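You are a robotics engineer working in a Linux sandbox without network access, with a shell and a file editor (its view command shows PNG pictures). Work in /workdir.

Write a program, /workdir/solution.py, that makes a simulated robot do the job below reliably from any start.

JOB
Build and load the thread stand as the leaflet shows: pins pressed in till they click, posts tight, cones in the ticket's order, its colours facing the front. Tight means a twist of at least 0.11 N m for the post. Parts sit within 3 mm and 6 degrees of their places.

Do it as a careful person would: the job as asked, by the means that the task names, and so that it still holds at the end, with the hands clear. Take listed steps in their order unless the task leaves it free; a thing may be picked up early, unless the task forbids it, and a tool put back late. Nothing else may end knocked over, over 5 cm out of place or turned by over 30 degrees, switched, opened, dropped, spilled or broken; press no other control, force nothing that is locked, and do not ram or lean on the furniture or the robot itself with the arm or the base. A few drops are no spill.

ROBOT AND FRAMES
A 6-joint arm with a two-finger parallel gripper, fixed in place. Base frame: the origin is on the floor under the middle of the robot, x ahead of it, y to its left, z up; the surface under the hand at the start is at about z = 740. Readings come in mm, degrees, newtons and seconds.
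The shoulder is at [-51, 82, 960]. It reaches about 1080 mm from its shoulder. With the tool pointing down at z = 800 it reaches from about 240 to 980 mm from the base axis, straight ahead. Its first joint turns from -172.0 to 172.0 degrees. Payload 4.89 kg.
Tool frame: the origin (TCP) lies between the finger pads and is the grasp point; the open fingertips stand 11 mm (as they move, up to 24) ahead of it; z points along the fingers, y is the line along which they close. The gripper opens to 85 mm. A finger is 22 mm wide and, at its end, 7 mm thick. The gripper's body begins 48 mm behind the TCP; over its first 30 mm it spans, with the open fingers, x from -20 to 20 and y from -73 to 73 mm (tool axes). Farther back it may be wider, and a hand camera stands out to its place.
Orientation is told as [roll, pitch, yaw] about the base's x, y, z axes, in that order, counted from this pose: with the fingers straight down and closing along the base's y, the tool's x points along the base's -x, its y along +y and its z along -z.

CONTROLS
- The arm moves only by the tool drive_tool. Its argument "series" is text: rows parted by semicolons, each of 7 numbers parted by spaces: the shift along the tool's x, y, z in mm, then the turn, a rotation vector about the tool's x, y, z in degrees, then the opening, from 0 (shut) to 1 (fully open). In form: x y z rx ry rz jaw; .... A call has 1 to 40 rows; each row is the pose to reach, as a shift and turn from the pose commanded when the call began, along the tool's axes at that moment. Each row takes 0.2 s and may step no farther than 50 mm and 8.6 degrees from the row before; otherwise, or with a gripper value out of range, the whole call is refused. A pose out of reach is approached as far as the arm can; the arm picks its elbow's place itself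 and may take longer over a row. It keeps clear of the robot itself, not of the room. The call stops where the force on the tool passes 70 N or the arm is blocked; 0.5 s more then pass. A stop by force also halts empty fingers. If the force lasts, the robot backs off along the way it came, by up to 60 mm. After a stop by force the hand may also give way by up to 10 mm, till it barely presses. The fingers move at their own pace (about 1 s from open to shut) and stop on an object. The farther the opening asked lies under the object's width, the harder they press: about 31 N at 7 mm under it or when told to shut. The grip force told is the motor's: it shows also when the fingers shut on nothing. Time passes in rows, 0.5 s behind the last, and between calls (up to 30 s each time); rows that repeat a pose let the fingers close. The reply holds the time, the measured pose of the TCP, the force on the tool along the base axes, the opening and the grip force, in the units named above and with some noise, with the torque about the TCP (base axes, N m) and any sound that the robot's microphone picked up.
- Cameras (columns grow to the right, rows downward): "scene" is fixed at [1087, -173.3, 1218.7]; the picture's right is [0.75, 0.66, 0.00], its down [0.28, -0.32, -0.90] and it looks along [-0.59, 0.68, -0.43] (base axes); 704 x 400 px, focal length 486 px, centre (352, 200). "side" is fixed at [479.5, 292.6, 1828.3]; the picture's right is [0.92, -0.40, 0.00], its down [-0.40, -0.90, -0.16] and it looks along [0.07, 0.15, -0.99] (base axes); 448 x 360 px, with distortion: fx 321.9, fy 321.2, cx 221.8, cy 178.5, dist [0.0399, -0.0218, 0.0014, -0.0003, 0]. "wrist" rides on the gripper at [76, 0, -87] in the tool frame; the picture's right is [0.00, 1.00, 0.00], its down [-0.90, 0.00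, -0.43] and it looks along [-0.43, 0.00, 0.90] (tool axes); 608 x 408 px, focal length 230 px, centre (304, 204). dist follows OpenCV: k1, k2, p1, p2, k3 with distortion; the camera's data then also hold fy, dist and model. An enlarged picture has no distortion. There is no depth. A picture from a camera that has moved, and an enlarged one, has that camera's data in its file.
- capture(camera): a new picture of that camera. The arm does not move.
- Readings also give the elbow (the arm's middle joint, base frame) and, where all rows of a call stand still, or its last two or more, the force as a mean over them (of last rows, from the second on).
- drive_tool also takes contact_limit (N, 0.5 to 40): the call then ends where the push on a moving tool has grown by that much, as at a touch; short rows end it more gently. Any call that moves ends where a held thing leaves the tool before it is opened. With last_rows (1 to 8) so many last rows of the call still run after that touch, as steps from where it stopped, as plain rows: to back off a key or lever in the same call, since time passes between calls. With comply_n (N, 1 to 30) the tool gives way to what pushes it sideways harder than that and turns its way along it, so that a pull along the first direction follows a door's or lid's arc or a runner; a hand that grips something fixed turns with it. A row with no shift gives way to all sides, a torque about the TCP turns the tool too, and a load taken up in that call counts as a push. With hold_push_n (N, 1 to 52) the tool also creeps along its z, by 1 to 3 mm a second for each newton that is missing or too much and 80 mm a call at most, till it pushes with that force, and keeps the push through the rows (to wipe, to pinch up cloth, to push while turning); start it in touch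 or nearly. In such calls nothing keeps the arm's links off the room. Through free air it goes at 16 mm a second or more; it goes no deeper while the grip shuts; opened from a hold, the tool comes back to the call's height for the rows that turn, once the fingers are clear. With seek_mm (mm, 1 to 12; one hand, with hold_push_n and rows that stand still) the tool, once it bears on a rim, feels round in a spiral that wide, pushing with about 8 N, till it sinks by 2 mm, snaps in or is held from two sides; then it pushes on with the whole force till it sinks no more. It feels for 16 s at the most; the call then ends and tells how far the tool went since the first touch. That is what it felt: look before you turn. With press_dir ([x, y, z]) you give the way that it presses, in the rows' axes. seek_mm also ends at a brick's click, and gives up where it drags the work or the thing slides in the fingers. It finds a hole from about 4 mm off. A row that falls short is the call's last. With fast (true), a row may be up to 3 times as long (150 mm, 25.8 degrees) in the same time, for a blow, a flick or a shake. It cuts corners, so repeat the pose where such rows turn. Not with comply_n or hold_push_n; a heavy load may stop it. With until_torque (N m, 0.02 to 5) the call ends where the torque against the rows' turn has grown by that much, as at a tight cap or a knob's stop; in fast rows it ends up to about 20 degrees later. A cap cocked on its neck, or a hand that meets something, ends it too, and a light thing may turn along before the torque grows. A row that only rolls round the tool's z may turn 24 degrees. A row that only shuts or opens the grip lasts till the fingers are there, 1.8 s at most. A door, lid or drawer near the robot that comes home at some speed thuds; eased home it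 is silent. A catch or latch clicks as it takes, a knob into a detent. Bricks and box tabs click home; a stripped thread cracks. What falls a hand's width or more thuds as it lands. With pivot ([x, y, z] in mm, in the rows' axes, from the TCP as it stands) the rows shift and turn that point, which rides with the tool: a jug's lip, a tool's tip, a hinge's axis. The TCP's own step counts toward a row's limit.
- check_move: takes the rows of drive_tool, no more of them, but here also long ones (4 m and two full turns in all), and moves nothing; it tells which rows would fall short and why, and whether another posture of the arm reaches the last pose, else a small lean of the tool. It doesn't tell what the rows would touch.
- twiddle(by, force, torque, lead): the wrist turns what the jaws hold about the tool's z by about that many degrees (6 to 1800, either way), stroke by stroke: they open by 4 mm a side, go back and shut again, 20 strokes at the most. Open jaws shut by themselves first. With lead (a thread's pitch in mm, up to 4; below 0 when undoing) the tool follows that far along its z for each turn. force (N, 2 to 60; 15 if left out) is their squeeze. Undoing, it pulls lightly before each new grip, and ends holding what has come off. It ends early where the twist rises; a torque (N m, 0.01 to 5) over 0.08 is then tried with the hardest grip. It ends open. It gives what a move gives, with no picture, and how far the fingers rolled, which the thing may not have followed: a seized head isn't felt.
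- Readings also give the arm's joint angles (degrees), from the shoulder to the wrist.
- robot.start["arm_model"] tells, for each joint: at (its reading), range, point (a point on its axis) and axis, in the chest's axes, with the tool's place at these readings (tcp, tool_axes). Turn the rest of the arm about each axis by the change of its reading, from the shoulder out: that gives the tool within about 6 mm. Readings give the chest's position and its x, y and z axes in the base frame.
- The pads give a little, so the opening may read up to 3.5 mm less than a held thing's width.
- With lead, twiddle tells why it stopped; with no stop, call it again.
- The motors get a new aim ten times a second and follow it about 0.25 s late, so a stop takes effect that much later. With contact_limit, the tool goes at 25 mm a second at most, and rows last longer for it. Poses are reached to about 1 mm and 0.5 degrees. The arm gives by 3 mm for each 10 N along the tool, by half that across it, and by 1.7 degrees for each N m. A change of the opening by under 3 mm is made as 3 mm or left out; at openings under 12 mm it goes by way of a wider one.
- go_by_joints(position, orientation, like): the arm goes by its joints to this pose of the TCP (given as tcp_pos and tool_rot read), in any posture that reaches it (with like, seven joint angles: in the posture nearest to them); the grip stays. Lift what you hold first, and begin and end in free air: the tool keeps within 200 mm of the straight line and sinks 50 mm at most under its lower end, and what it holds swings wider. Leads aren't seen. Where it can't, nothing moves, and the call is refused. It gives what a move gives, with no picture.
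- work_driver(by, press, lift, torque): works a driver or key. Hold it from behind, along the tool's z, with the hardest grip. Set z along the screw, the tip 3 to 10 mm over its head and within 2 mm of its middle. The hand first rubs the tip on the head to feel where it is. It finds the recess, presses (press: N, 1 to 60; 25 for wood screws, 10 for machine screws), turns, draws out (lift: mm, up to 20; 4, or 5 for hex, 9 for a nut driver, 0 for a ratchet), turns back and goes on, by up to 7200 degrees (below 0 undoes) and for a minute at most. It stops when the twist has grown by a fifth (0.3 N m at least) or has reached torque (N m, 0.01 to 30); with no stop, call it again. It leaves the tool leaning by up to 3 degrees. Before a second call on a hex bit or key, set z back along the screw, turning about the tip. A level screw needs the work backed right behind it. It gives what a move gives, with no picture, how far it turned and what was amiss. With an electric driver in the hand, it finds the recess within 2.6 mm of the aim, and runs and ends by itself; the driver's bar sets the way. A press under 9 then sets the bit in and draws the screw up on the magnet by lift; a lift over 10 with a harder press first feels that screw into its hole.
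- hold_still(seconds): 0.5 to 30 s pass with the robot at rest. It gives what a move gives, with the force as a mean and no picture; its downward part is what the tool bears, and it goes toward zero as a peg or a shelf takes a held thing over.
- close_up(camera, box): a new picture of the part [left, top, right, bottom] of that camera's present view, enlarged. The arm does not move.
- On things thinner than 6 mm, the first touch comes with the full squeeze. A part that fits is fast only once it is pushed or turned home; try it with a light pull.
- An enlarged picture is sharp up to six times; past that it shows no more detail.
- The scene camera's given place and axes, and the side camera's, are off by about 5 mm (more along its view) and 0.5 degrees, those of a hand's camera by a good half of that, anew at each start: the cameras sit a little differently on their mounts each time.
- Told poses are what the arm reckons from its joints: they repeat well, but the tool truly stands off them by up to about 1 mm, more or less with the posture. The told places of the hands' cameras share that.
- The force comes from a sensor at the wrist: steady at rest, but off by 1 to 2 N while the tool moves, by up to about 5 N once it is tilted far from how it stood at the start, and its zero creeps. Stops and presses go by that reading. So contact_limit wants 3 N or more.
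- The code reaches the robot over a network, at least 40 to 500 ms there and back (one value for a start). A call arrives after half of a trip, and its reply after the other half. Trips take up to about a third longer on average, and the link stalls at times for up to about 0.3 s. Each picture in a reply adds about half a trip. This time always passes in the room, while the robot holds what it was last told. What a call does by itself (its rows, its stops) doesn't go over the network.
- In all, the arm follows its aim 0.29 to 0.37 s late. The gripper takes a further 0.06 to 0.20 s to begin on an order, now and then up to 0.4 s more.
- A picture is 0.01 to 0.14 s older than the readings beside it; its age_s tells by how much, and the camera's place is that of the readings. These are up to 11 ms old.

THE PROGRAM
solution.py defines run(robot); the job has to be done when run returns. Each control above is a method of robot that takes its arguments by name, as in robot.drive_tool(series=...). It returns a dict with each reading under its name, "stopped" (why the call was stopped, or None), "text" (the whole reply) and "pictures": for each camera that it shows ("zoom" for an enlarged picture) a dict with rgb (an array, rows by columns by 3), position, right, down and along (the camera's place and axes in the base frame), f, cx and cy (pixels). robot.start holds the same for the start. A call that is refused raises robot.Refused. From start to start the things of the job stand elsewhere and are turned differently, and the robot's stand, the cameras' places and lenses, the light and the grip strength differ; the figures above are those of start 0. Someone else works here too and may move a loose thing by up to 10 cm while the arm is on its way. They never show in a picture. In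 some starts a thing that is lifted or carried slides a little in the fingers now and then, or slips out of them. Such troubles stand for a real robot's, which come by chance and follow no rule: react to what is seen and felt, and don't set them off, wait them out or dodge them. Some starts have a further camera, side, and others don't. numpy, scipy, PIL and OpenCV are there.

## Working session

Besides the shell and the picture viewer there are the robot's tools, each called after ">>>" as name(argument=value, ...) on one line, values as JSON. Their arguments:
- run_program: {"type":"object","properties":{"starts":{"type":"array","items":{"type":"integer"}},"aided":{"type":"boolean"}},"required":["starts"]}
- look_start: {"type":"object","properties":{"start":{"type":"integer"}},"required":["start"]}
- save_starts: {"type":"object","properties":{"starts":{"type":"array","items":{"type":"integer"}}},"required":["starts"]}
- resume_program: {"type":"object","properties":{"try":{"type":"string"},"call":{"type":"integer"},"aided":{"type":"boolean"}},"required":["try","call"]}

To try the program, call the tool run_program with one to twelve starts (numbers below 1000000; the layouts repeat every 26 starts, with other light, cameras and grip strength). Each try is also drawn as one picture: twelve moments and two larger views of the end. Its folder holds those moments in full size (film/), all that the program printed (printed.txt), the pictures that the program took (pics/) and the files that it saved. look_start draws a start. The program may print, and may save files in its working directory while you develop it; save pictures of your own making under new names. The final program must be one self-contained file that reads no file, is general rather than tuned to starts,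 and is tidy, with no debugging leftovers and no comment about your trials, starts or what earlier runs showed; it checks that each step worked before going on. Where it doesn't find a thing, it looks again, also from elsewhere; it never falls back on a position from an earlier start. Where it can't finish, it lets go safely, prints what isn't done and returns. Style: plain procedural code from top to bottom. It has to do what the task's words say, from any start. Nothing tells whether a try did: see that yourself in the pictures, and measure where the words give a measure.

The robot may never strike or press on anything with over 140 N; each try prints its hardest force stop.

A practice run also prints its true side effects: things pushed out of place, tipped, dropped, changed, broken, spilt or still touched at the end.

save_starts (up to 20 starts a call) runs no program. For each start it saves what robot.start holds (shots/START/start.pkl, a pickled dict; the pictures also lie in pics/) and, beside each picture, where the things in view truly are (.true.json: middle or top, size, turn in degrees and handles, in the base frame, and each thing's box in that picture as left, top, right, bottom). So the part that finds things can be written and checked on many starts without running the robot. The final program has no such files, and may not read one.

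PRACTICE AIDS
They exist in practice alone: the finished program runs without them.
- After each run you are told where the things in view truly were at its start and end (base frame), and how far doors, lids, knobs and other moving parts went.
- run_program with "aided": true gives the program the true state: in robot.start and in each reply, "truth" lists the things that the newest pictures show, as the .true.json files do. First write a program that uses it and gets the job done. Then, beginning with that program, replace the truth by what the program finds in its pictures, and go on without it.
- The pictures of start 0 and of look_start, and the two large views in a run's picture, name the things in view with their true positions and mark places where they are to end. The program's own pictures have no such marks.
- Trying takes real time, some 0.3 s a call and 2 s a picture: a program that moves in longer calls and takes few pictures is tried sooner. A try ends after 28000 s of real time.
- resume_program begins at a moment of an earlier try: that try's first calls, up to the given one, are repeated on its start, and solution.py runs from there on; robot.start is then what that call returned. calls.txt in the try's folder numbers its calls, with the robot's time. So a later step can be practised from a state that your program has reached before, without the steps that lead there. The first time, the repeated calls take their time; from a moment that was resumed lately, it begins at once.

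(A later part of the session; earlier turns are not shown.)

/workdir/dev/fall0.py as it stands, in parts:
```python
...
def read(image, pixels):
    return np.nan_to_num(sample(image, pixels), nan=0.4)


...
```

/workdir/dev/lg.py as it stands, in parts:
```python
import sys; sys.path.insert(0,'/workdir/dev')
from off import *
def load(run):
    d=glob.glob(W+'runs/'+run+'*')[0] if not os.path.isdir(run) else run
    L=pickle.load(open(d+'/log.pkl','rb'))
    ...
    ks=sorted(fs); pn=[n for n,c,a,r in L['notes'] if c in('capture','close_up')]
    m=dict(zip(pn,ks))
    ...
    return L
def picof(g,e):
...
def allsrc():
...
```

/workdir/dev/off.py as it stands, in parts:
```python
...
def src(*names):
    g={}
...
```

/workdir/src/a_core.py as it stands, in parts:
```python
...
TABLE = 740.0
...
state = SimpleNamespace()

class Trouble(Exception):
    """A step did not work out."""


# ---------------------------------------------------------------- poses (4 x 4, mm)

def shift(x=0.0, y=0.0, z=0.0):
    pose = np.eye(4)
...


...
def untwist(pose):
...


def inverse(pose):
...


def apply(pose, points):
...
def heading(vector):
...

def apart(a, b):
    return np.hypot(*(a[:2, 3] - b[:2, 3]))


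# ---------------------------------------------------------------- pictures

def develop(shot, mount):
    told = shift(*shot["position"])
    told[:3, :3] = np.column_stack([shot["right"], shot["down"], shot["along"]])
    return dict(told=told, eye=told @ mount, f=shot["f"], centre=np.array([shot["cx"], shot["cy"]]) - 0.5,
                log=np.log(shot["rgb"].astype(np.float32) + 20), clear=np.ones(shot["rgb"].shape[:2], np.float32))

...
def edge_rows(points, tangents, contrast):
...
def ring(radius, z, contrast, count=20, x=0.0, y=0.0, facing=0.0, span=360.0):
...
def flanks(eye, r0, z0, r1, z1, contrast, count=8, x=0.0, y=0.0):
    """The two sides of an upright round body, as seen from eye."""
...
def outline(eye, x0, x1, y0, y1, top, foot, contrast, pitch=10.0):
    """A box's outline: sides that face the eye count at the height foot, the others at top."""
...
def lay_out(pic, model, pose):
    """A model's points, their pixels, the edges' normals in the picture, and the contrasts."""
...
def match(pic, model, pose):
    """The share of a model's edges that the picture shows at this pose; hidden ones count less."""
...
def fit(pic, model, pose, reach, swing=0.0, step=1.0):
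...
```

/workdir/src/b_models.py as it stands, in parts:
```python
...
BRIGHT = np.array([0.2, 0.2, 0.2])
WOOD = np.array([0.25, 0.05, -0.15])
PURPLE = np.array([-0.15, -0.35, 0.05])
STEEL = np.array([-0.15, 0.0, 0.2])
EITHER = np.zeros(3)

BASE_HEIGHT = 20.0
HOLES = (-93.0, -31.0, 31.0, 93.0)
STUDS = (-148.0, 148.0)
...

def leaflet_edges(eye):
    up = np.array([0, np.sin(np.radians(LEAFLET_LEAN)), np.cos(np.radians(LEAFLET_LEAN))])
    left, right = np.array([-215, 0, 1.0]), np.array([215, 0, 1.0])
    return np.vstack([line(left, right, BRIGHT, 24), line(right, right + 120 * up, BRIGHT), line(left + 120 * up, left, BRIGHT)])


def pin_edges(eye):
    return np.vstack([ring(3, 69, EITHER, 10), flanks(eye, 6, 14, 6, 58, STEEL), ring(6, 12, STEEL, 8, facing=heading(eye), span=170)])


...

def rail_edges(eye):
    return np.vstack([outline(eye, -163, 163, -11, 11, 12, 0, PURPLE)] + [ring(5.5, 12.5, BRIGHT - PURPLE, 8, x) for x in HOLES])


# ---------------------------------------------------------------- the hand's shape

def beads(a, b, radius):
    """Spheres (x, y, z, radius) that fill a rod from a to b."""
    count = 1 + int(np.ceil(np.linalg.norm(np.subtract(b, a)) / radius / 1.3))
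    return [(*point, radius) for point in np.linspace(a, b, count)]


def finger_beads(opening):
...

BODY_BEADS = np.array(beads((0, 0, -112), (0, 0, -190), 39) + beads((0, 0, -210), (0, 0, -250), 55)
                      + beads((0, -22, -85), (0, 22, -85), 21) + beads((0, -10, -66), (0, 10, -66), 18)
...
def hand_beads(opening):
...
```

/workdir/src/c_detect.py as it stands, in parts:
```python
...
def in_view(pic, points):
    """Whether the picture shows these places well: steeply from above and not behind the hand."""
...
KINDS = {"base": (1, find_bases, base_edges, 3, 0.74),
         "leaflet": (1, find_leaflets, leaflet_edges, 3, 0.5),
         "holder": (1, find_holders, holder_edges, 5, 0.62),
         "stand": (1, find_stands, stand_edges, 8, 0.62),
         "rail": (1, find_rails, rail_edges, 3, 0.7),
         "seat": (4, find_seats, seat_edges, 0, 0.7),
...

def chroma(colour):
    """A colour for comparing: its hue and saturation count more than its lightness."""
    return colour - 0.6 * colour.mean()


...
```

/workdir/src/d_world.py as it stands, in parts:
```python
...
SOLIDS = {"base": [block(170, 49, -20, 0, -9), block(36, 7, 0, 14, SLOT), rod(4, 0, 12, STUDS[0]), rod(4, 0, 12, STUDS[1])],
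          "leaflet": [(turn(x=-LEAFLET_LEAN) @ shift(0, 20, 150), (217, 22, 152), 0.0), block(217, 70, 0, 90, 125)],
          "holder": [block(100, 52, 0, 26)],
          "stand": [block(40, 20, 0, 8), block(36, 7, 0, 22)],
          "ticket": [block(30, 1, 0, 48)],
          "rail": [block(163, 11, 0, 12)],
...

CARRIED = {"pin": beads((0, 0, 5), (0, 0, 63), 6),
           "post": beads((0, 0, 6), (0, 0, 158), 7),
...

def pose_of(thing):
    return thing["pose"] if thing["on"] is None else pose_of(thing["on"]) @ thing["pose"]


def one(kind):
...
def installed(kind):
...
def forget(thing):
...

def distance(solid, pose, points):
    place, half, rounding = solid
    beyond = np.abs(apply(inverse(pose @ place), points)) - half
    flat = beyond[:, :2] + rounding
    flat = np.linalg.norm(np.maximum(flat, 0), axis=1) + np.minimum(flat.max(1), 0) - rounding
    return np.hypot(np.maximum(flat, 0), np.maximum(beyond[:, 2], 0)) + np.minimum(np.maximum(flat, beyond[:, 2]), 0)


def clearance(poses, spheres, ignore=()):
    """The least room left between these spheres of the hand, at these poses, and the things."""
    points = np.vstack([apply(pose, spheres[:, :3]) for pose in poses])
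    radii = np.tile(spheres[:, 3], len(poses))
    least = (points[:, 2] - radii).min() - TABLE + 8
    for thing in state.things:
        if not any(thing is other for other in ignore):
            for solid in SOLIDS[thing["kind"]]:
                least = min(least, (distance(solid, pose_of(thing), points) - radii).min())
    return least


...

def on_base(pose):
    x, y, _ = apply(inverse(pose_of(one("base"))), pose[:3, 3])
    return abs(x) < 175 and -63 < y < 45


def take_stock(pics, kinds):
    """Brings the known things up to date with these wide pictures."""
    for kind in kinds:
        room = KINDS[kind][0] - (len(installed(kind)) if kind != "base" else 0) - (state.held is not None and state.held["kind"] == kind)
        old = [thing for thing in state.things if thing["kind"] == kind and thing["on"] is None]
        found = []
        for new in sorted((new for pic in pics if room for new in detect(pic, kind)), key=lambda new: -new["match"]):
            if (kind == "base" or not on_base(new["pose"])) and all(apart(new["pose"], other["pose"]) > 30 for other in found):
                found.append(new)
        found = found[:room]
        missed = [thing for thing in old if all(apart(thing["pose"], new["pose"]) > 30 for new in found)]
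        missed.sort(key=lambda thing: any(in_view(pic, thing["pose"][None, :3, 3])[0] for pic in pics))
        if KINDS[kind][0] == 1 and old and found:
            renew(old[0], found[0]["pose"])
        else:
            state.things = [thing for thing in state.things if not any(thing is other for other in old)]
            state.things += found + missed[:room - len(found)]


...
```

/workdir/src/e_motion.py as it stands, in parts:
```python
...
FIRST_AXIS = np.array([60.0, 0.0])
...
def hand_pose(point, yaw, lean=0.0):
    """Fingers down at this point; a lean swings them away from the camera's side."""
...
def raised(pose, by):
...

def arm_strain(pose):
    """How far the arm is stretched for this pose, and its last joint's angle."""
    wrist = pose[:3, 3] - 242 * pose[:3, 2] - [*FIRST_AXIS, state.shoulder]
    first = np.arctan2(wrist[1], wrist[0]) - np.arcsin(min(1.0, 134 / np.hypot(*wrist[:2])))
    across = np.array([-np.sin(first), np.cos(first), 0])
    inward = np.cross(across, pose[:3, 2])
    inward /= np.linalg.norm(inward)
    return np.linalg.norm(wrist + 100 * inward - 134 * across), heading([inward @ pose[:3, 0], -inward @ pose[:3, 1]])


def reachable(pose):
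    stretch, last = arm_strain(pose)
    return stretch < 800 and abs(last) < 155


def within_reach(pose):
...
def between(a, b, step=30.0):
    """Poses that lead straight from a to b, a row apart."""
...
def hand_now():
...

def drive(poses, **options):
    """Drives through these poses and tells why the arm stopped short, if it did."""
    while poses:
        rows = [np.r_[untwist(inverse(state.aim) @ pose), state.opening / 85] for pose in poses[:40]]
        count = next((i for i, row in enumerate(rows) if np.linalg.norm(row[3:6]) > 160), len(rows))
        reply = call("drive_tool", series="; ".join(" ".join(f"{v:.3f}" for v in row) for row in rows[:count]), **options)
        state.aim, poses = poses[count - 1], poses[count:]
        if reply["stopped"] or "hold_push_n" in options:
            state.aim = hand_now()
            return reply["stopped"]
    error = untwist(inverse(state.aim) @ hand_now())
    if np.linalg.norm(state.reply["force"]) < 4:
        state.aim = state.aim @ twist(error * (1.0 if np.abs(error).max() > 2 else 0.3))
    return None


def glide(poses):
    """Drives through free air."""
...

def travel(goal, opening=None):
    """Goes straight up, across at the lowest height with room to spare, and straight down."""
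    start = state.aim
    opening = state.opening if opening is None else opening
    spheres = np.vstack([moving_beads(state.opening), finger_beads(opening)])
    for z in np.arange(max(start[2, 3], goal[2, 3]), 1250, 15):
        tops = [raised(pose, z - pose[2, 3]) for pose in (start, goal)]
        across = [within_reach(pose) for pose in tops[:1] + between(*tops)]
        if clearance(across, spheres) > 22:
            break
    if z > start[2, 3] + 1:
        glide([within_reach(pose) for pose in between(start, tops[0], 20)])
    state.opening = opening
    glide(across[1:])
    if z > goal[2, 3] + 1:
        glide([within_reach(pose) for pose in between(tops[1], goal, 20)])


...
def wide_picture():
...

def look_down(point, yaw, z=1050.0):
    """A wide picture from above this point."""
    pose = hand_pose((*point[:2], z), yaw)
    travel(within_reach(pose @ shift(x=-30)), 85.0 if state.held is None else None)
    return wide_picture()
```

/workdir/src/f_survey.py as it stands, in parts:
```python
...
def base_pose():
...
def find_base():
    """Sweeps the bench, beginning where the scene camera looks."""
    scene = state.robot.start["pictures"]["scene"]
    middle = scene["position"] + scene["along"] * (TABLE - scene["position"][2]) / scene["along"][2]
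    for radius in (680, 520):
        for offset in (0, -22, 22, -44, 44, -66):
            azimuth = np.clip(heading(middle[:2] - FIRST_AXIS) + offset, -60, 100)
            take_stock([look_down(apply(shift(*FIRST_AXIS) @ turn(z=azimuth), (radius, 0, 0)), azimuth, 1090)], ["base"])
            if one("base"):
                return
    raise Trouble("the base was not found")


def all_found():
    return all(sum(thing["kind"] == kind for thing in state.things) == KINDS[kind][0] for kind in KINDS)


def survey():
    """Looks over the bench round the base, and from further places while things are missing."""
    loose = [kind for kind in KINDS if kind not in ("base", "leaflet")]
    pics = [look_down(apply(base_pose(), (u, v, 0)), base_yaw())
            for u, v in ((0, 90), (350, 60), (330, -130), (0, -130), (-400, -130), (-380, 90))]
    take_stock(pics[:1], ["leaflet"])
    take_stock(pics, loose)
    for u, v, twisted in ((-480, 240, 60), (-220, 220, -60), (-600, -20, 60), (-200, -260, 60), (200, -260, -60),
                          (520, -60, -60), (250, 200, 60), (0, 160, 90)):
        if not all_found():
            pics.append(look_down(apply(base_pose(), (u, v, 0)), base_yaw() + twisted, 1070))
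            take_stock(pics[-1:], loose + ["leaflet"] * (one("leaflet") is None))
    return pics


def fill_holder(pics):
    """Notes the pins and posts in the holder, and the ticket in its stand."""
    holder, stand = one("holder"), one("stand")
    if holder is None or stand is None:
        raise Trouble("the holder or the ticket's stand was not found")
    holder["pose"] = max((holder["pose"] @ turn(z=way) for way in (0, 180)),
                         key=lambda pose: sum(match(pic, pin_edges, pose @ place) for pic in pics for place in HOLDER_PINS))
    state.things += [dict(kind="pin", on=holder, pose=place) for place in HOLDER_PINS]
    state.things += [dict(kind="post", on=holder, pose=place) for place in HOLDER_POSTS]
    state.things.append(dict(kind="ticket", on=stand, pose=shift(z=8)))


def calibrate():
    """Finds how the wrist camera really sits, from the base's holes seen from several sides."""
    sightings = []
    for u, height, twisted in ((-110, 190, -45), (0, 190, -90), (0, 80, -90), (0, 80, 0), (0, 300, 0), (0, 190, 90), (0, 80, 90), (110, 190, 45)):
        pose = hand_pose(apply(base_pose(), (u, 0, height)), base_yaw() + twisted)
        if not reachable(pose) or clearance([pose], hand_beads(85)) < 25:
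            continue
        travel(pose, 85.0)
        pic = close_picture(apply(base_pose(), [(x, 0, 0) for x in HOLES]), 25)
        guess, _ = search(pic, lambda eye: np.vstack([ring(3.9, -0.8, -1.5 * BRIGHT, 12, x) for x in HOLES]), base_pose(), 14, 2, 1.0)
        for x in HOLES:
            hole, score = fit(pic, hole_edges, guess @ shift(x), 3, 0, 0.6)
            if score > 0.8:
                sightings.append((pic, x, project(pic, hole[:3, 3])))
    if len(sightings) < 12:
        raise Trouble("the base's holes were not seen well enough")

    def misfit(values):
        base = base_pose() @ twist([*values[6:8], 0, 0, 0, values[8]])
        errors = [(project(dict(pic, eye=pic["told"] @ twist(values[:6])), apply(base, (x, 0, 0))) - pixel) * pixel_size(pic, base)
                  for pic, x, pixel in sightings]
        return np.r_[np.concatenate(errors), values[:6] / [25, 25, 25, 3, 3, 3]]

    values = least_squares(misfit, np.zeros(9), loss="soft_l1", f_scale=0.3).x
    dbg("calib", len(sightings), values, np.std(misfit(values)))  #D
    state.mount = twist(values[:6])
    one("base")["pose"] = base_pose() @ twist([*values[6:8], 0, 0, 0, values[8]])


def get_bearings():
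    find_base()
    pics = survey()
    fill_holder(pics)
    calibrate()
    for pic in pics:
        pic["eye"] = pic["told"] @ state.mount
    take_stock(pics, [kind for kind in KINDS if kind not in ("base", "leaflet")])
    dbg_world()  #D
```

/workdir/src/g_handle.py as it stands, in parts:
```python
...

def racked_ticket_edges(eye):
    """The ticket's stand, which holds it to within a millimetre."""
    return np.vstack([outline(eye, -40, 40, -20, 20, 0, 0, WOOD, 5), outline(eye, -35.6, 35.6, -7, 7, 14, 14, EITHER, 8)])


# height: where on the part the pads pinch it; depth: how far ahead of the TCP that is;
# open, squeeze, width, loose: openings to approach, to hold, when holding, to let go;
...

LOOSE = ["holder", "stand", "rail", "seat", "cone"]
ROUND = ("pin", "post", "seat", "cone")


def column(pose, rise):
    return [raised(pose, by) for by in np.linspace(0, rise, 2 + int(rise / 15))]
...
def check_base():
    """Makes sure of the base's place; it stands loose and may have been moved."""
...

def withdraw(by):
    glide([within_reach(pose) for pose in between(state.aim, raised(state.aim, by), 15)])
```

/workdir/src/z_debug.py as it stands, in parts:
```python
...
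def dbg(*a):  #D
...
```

View /tmp/a.png

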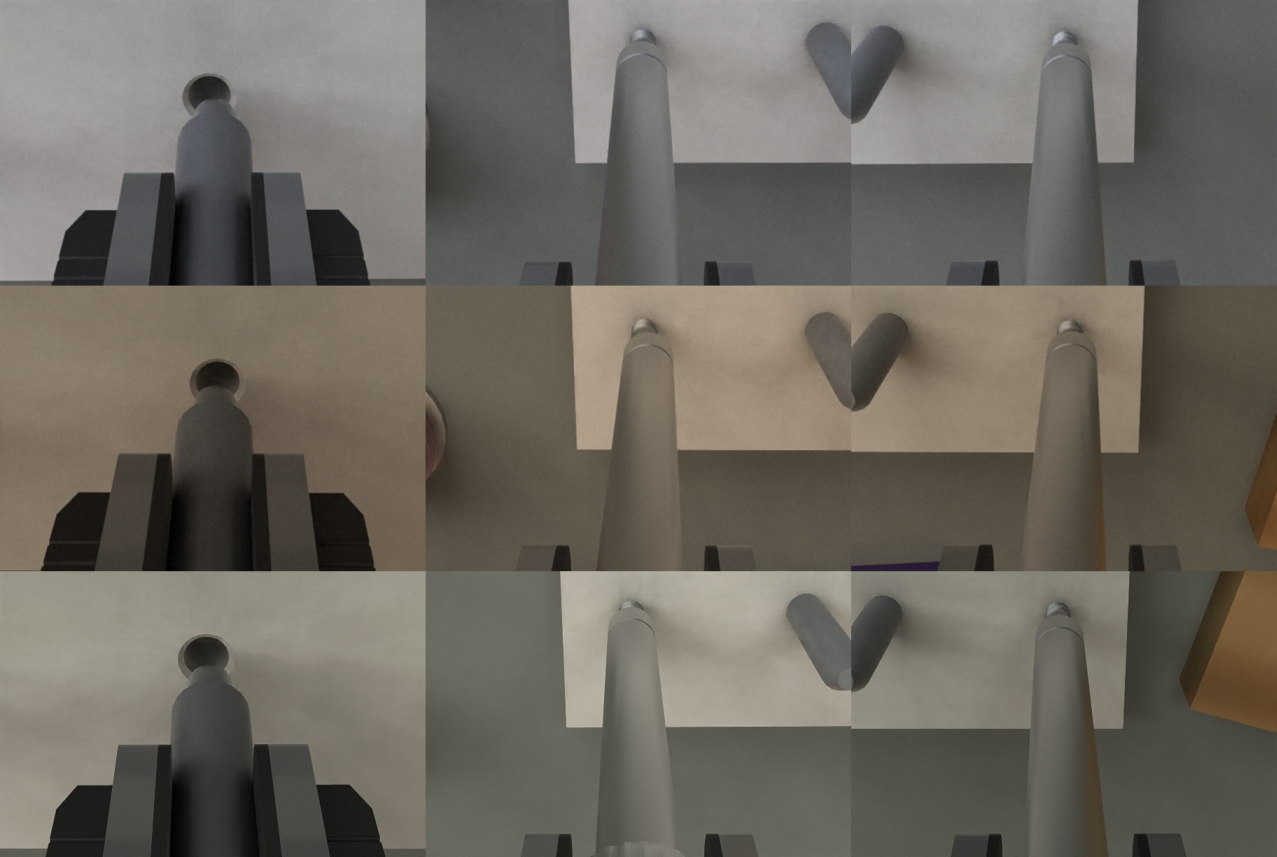

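```bash
cd /workdir && cp -r src /tmp/src_v1 && cp -r src dev/src_v1 && python3 - <<'E'
import re
def sub(f,a,b,n=1):
    s=open('src/'+f).read(); assert a in s,(f,a); open('src/'+f,'w').write(s.replace(a,b,n))
sub('a_core.py','''class Trouble(Exception):
    """A step did not work out."""
''','''class Trouble(Exception):
    """A step did not work out, but may be tried again."""


class Failure(Exception):
    """The job cannot be finished."""
''')
sub('a_core.py','''def apart(a, b):
    return np.hypot(*(a[:2, 3] - b[:2, 3]))
''','''def apart(a, b):
    return np.hypot(*(a[:2, 3] - b[:2, 3]))


def tilt_of(pose):
    return np.degrees(np.arccos(np.clip(pose[2, 2], -1, 1)))


def unit(vector):
    return vector / max(np.linalg.norm(vector), 1e-9)
''')
sub('b_models.py','''STEEL = np.array([-0.15, 0.0, 0.2])
''','')
sub('b_models.py','''BASE_HEIGHT = 20.0
''','''ROUND = ("pin", "post", "seat", "cone")
BASE_HEIGHT = 20.0
''')
sub('b_models.py','flanks(eye, 6, 14, 6, 58, STEEL), ring(6, 12, STEEL, 8,','flanks(eye, 6, 14, 6, 58, EITHER), ring(6, 12, EITHER, 8,')
sub('b_models.py','''def leaflet_edges(eye):''','''def racked_ticket_edges(eye):
    """The ticket's stand, which holds it to within a millimetre."""
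    return np.vstack([outline(eye, -40, 40, -20, 20, 0, 0, WOOD, 5), outline(eye, -35.6, 35.6, -7, 7, 14, 14, EITHER, 8)])


def leaflet_edges(eye):''')
sub('b_models.py','''def rail_edges(eye):
    return np.vstack([outline(eye, -163, 163, -11, 11, 12, 0, PURPLE)] + [ring(5.5, 12.5, BRIGHT - PURPLE, 8, x) for x in HOLES])


# ---------------------------------------------------------------- the hand's shape

def beads(a, b, radius):
    """Spheres (x, y, z, radius) that fill a rod from a to b."""
    count = 1 + int(np.ceil(np.linalg.norm(np.subtract(b, a)) / radius / 1.3))
    return [(*point, radius) for point in np.linspace(a, b, count)]

''','''def eyelet_edges(eye):
    return np.vstack([ring(5.5, 12.5, BRIGHT - PURPLE, 8, x) for x in HOLES])


def rail_edges(eye):
    return np.vstack([outline(eye, -163, 163, -11, 11, 12, 0, PURPLE), eyelet_edges(eye)])


# ---------------------------------------------------------------- the shapes of the parts and of the hand

def lathe(*profile):
    """The corners of a convex round piece with this profile of (radius, z)."""
    return np.vstack([ring(radius, z, EITHER, 24)[:, :3] for radius, z in profile])


def brick(half_x, half_y, z0, z1):
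    return np.array([(x, y, z) for x in (-half_x, half_x) for y in (-half_y, half_y) for z in (z0, z1)], float)


def beads(a, b, radius):
    """Spheres (x, y, z, radius) that fill a rod from a to b."""
    count = 1 + int(np.ceil(np.linalg.norm(np.subtract(b, a)) / radius / 1.3))
    return [(*point, radius) for point in np.linspace(a, b, count)]


def wreath(radius, z, size, count):
    return [(*row[:3], size) for row in ring(radius - size, z, EITHER, count)]


# The convex pieces that make up each part's outline; of a cone, only the thread counts.
PIECES = {"pin": [lathe((2.5, 0), (3.5, 2), (3.5, 12)), lathe((6, 12), (6, 58), (3, 69))],
          "post": [lathe((7, 0), (7, 132)), lathe((11, 132), (11, 149)), lathe((4, 149), (4, 158), (2.2, 165))],
          "seat": [lathe((22, 0), (22, 4.5)), lathe((12.5, 4), (12.5, 18), (9.5, 22))],
          "cone": [lathe((22, 5), (17.7, 73))],
          "rail": [brick(163, 11, 0, 12)],
          "ticket": [brick(30, 1, 0, 48)]}

MIDDLES = {kind: (np.vstack(pieces).min(0) + np.vstack(pieces).max(0)) / 2 for kind, pieces in PIECES.items()}

PART_BEADS = {"pin": np.array(beads((0, 0, 17), (0, 0, 56), 6) + [(0, 0, 3.5, 3.5), (0, 0, 65.5, 3.5)]),
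              "post": np.array(beads((0, 0, 7), (0, 0, 132), 7) + beads((0, 0, 138), (0, 0, 143), 11) + [(0, 0, 162, 3)]),
              "seat": np.array(wreath(22, 2.2, 2.2, 16) + wreath(11.5, 18, 4, 8)),
              "cone": np.array(wreath(23.5, 3, 3, 16) + beads((0, 0, 24), (0, 0, 45), 20) + wreath(18, 69, 4, 12) + [(0, 0, 77, 8)]),
              "rail": np.array([(x, y, 6, 6) for x in np.linspace(-157, 157, 21) for y in (-5, 5)]),
              "ticket": np.array([(x, 0, z, 1) for x in np.linspace(-29, 29, 7) for z in np.linspace(1, 47, 6)])}


def silhouette(kind, eye):
    """The edges of a part's outline as seen from eye, however it lies."""
    ahead = unit(MIDDLES[kind] - eye)
    right = unit(np.cross(ahead, (0.3, 0.5, 0.81)))

    def flat(points):
        return (1000 * (points - eye) @ np.column_stack([right, np.cross(right, ahead)]) / ((points - eye) @ ahead)[:, None]).astype(np.float32)

    loops = [piece[cv2.convexHull(flat(piece), returnPoints=False)[:, 0]] for piece in PIECES[kind]]
    pitch = np.ptp(np.vstack(loops), axis=0).max() / 25
    rows = []
    for loop in loops:
        sides = np.roll(loop, -1, 0) - loop
        ends = np.cumsum(np.linalg.norm(sides, axis=1))
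        marks = np.arange(pitch / 2, ends[-1], pitch)
        index = np.searchsorted(ends, marks)
        tangents = sides[index] / np.linalg.norm(sides[index], axis=1, keepdims=True)
        points = loop[index] + sides[index] - tangents * (ends[index] - marks)[:, None]
        others = [flat(other) for other in loops if other is not loop]
        free = [all(cv2.pointPolygonTest(other, point.tolist(), True) < -0.5 for other in others) for point in flat(points)]
        rows.append(edge_rows(points, tangents, EITHER)[free])
    return np.vstack(rows)

''')
sub('b_models.py','''BODY_BEADS =''','''def finger_length(opening):
    """How far the fingertips stand ahead of the TCP."""
    return finger_beads(opening)[0, 2] + 3.7


BODY_BEADS =''')
s=open('src/d_world.py').read()
a=s.index('CARRIED = {'); b=s.index('def pose_of')
s=s[:a].rstrip('\n')+'\n\n\n'+s[b:]
a=s.index('def clearance('); b=s.index('def on_base')
s=s[:a]+'''def gap_to_things(points, ignore=(), most=100.0):
    """How far these points are from the known things, up to most."""
    flat = points.reshape(-1, 3)
    low, high = flat.min(0), flat.max(0)
    gaps = np.full(len(flat), most)
    for thing in state.things:
        if not any(thing is other for other in ignore):
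            for solid in SOLIDS[thing["kind"]]:
                middle = apply(pose_of(thing), solid[0][:3, 3])
                if np.linalg.norm(middle - np.clip(middle, low, high)) < np.linalg.norm(solid[1]) + most:
                    gaps = np.minimum(gaps, distance(solid, pose_of(thing), flat))
    return gaps.reshape(points.shape[:-1])


def gap_to_all(points, most=100.0):
    return np.minimum(gap_to_things(points, most=most), points[..., 2] - TABLE)


def beads_at(pose, spheres):
    return np.column_stack([apply(pose, spheres[:, :3]), spheres[:, 3]])


def clearance(poses, spheres, ignore=(), table=TABLE - 8):
    """The least room left between the things and the wrist with these spheres of the hand, at these poses."""
    spheres = np.vstack([beads_at(pose, spheres) for pose in poses] + [wrist_beads(pose) for pose in poses])
    return (np.minimum(gap_to_things(spheres[:, :3], ignore), spheres[:, 2] - table) - spheres[:, 3]).min()


def moving_beads(opening):
    """The hand with what it holds."""
    if state.held is None:
        return hand_beads(opening)
    return np.vstack([hand_beads(opening), beads_at(state.held["pose"], PART_BEADS[state.held["kind"]] + [0, 0, 0, 4])])


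'''+s[b:]
s=s.replace('''def distance(solid''','''def lose(part, pose):
    """Notes that a part has to be searched for, near this pose."""
    forget(part)
    state.held, state.lost = None, dict(part, on=None, pose=pose)


def distance(solid''')
s=s.replace('''(len(installed(kind)) if kind != "base" else 0) - (state.held is not None and state.held["kind"] == kind)''','''(len(installed(kind)) if kind != "base" else 0)''')
s=s.replace('''missed.sort(key=lambda thing: any(in_view(pic, thing["pose"][None, :3, 3])[0] for pic in pics))''','''missed.sort(key=lambda thing: max(in_view(pic, lay_out(pic, KINDS[kind][2], thing["pose"])[0] @ thing["pose"][:3, :3].T + thing["pose"][:3, 3]).mean() for pic in pics))''')
s=s.replace('''missed.sort(key=lambda thing: max(in_view(pic, lay_out(pic, KINDS[kind][2], thing["pose"])[0] @ thing["pose"][:3, :3].T + thing["pose"][:3, 3]).mean() for pic in pics))''','''missed.sort(key=lambda thing: max(share_in_view(pic, thing) for pic in pics))''')
s=s.replace('''def take_stock(''','''def share_in_view(pic, thing):
    return in_view(pic, apply(thing["pose"], lay_out(pic, KINDS[thing["kind"]][2], thing["pose"])[0])).mean()


def take_stock(''')
open('src/d_world.py','w').write(s)

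sub('e_motion.py','''def arm_strain(pose):
    """How far the arm is stretched for this pose, and its last joint's angle."""
    wrist = pose[:3, 3] - 242 * pose[:3, 2] - [*FIRST_AXIS, state.shoulder]
    first = np.arctan2(wrist[1], wrist[0]) - np.arcsin(min(1.0, 134 / np.hypot(*wrist[:2])))
    across = np.array([-np.sin(first), np.cos(first), 0])
    inward = np.cross(across, pose[:3, 2])
    inward /= np.linalg.norm(inward)
    return np.linalg.norm(wrist + 100 * inward - 134 * across), heading([inward @ pose[:3, 0], -inward @ pose[:3, 1]])
''','''def wrist_links(pose):
    """For this hand pose: where the wrist's last two axes meet, and the ways its two links lead from there to the forearm."""
    wrist = pose[:3, 3] - 242 * pose[:3, 2]
    out = wrist[:2] - FIRST_AXIS
    first = np.arctan2(out[1], out[0]) - np.arcsin(min(1.0, 134 / np.hypot(*out)))
    across = np.array([np.sin(first), -np.cos(first), 0])
    return wrist, unit(np.cross(pose[:3, 2], across)), across


def wrist_beads(pose):
    wrist, inward, across = wrist_links(pose)
    return np.array([(*(wrist + 100 * inward + along * across), 58) for along in (-15, 60, 134)])


def arm_strain(pose):
    """How far the arm is stretched for this pose, and its last joint's angle."""
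    wrist, inward, across = wrist_links(pose)
    return (np.linalg.norm(wrist + 100 * inward + 134 * across - [*FIRST_AXIS, state.shoulder]),
            heading([inward @ pose[:3, 0], -inward @ pose[:3, 1]]))
''')
sub('e_motion.py','''    return stretch < 800 and abs(last) < 155''','''    return 330 < stretch < 800 and abs(last) < 155''')
sub('e_motion.py','''def drive(poses, **options):''','''def check_grip():
    """Notices when the held part has left the fingers."""
    part, width = state.held, state.reply["grip_width"]
    if part and ("left the tool" in (state.reply["stopped"] or "") or width < max(part["width"] / 2, part["width"] - 9)):
        state.aim = hand_now()
        lose(part, hand_now() @ part["pose"])
        raise Trouble(f"the {part['kind']} slipped out of the fingers")


def drive(poses, **options):''')
sub('e_motion.py','''        state.aim, poses = poses[count - 1], poses[count:]
''','''        check_grip()
        state.aim, poses = poses[count - 1], poses[count:]
''')
sub('e_motion.py','''def travel(goal, opening=None):''','''def withdraw(by):
    glide([within_reach(pose) for pose in between(state.aim, raised(state.aim, by), 15)])


def travel(goal, opening=None):''')
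sub('e_motion.py','''def look_down(point, yaw, z=1050.0):
    """A wide picture from above this point."""
    pose = hand_pose((*point[:2], z), yaw)
    travel(within_reach(pose @ shift(x=-30)), 85.0 if state.held is None else None)
    return wide_picture()''','''def hover(pose):
    """Takes the open hand to this pose, or as near above it as reach and room allow."""
    while clearance([within_reach(pose)], hand_beads(85)) < 25:
        pose = raised(pose, 15)
    travel(within_reach(pose), 85.0)


def look_down(point, yaw, z=1050.0):
    """A wide picture from above this point."""
    hover(hand_pose((*point[:2], z), yaw) @ shift(x=-30))
    return wide_picture()''')
sub('f_survey.py','raise Trouble("the base was not found")','raise Failure("the base was not found")')
sub('f_survey.py','''def all_found():
    return all(sum(thing["kind"] == kind for thing in state.things) == KINDS[kind][0] for kind in KINDS)
''','''def missing():
    return [kind for kind in KINDS if sum(thing["kind"] == kind for thing in state.things) < KINDS[kind][0]]
''')
sub('f_survey.py','''    loose = [kind for kind in KINDS if kind not in ("base", "leaflet")]
''','')
sub('f_survey.py','take_stock(pics, loose)','take_stock(pics, LOOSE)')
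sub('f_survey.py','if not all_found():','if missing():')
sub('f_survey.py','''loose + ["leaflet"] * (one("leaflet") is None))
''','''LOOSE + ["leaflet"] * (one("leaflet") is None))
    if set(missing()) & set(LOOSE):
        raise Failure("not found: " + ", ".join(missing()))
''')
sub('f_survey.py','''    if holder is None or stand is None:
        raise Trouble("the holder or the ticket's stand was not found")
''','')
sub('f_survey.py','''raise Trouble("the base's holes''','''raise Failure("the base's holes''')
sub('f_survey.py','''    take_stock(pics, [kind for kind in KINDS if kind not in ("base", "leaflet")])
''','''    take_stock(pics, LOOSE)
    state.table = np.median([pic["table"] for pic in pics], axis=0)
    state.bench = cv2.convexHull(np.array([pose_of(thing)[:2, 3] for thing in state.things], np.float32))
''')
sub('f_survey.py','''def get_bearings():''','''def check_base(pic):
    """Makes sure of the base's place; it stands loose and may have been moved."""
    seen, score = max((fit(pic, base_edges, base_pose(), *effort) for effort in ((6, 1, 1.0), (100, 20, 5.0))), key=lambda option: option[1])
    seen, score = fit(pic, base_edges, seen, 4, 1, 1.0)
    change = untwist(inverse(base_pose()) @ seen)
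    dbg("base", score, match(pic, base_edges, base_pose()), change[[0, 1, 5]])  #D
    if score > max(0.5, match(pic, base_edges, base_pose()) + 0.15) and np.hypot(*change[:2]) + 2 * abs(change[5]) > 2.5:
        dbg("BASE MOVED")  #D
        one("base")["pose"] = seen


def get_bearings():''')
sub('c_detect.py','''

def chroma(colour):''','''
LOOSE = ["holder", "stand", "rail", "seat", "cone"]


def chroma(colour):''')
E
python3 - <<'E'
import sys; sys.path.insert(0,'/workdir/dev')
from lg import *
g=src('a_core','b_models'); print([ (o,round(g['finger_length'](o),1)) for o in (0,12,22,26,40,60,85)], g['finger_beads'](12)[:2])
L=load('015_start5')
for n,c,a,r in L['notes']:
    if c=='drive_tool' and 18<r['grip_width']<23 and 'mean force' in r['text']: print(n,[l for l in r['text'].splitlines() if 'mean force' in l],r['grip_width'])
E
```

```text
[(0, np.float64(24.9)), (12, np.float64(25.2)), (22, np.float64(24.9)), (26, np.float64(24.7)), (40, np.float64(23.4)), (60, np.float64(19.8)), (85, np.float64(11.9))] [[-7.3        -9.8        21.48834665  3.7       ]
 [-7.3        -9.8        17.05977522  3.7       ]]
125 ['mean force: [-0.12, -0.56, -0.07]'] 21.6
126 ['mean force: [-0.15, -0.57, -0.7]'] 21.6
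128 ['mean force: [0.52, -0.45, -0.93]'] 21.6
129 ['mean force: [0.37, -0.75, -0.53]'] 21.6
130 ['mean force: [-0.18, -0.68, -0.82]'] 21.6
146 ['mean force: [-0.25, -0.19, -0.1]'] 21.6
147 ['mean force: [-0.05, -0.54, -1.0]'] 21.6
149 ['mean force: [-0.16, -0.34, -1.07]'] 21.6
150 ['mean force: [0.9, -0.17, -0.84]'] 21.6
324 ['mean force: [0.65, -0.74, 0.1]'] 22.0
325 ['mean force: [-0.08, -0.36, -0.95]'] 22.0
327 ['mean force: [-0.17, -0.87, -0.73]'] 22.0
329 ['mean force: [-0.04, -0.77, -0.95]'] 22.0
330 ['mean force: [0.73, -0.06, -1.16]'] 22.0
339 ['mean force: [-0.17, -0.52, -0.1]'] 22.4
340 ['mean force: [0.12, -0.48, -0.24]'] 22.4
342 ['mean force: [0.54, -0.14, 0.42]'] 22.4
```

```bash
cd /workdir && ls -la . src dev dev/x && wc -l src/*.py && cat build.py
```

```text
.:
total 112
drwxr-xr-x  8 agent agent  4096 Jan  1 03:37 .
drwxr-xr-x 22 root  root   4096 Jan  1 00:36 ..
-rw-r--r--  1 agent agent   507 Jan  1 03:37 build.py
drwxr-xr-x  4 agent agent  4096 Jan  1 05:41 dev
-rw-r--r--  1 agent agent   607 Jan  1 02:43 m.py
-rw-r--r--  1 agent agent   635 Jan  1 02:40 mont.py
drwxr-xr-x  2 agent agent  4096 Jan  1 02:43 pics
-rwxr-xr-x  1 agent agent   343 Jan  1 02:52 pr.sh
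drwxr-xr-x 46 agent agent  4096 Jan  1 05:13 runs
drwxr-xr-x 18 agent agent  4096 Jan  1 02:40 shots
-rw-r--r--  1 agent agent 54105 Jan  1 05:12 solution.py
drwxr-xr-x  2 agent agent  4096 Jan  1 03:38 src
drwxr-xr-x  3 agent agent  4096 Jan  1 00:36 start0
-rw-r--r--  1 agent agent   795 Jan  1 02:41 tab.py

dev:
total 84
drwxr-xr-x 4 agent agent  4096 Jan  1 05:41 .
drwxr-xr-x 8 agent agent  4096 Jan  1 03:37 ..
-rw-r--r-- 1 agent agent   440 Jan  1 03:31 cal0.pkl
-rw-r--r-- 1 agent agent   903 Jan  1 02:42 e1.py
-rw-r--r-- 1 agent agent  1650 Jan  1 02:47 e2.py
-rw-r--r-- 1 agent agent  1096 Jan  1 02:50 e3.py
-rw-r--r-- 1 agent agent  1853 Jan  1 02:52 e4.py
-rw-r--r-- 1 agent agent  1468 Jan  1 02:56 e5.py
-rw-r--r-- 1 agent agent  2809 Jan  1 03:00 e6.py
-rw-r--r-- 1 agent agent   584 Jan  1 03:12 e7.py
-rw-r--r-- 1 agent agent   640 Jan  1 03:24 e8.py
-rw-r--r-- 1 agent agent 10106 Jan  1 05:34 fall0.py
-rw-r--r-- 1 agent agent   811 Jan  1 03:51 lg.py
-rw-r--r-- 1 agent agent  4609 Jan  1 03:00 lib0.py
-rw-r--r-- 1 agent agent  2035 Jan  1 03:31 off.py
drwxr-xr-x 2 agent agent  4096 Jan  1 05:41 src_v1
-rw-r--r-- 1 agent agent   589 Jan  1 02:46 tri.py
drwxr-xr-x 2 agent agent  4096 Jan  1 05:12 x

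dev/x:
total 12
drwxr-xr-x 2 agent agent 4096 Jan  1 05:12 .
drwxr-xr-x 4 agent agent 4096 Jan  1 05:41 ..
-rw-r--r-- 1 agent agent 3026 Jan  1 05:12 dropdata.py

src:
total 84
drwxr-xr-x 2 agent agent 4096 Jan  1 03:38 .
drwxr-xr-x 8 agent agent 4096 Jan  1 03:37 ..
-rw-r--r-- 1 agent agent 9284 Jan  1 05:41 a_core.py
-rw-r--r-- 1 agent agent 7061 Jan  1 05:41 b_models.py
-rw-r--r-- 1 agent agent 6457 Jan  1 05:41 c_detect.py
-rw-r--r-- 1 agent agent 5383 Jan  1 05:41 d_world.py
-rw-r--r-- 1 agent agent 7190 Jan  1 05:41 e_motion.py
-rw-r--r-- 1 agent agent 5088 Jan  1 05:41 f_survey.py
-rw-r--r-- 1 agent agent 8704 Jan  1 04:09 g_handle.py
-rw-r--r-- 1 agent agent 5701 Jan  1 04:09 h_steps.py
-rw-r--r-- 1 agent agent 2135 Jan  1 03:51 z_debug.py
  224 src/a_core.py
  159 src/b_models.py
  154 src/c_detect.py
  125 src/d_world.py
  182 src/e_motion.py
  105 src/f_survey.py
  190 src/g_handle.py
  139 src/h_steps.py
   28 src/z_debug.py
 1306 total
import sys, glob, re
final = 'final' in sys.argv
parts = [open(f).read() for f in sorted(glob.glob('/workdir/src/*.py'))]
extra = [a for a in sys.argv[1:] if a.endswith('.py')]
text = '\n\n'.join(p.rstrip('\n') + '\n' for p in parts + [open(e).read() for e in extra])
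if final:
    text = ''.join(l for l in text.splitlines(True) if not l.rstrip().endswith('#D')).rstrip('\n') + '\n'
open('/workdir/solution.py', 'w').write(text)
compile(text, 'solution.py', 'exec'); print(len(text.splitlines()), 'lines')
```

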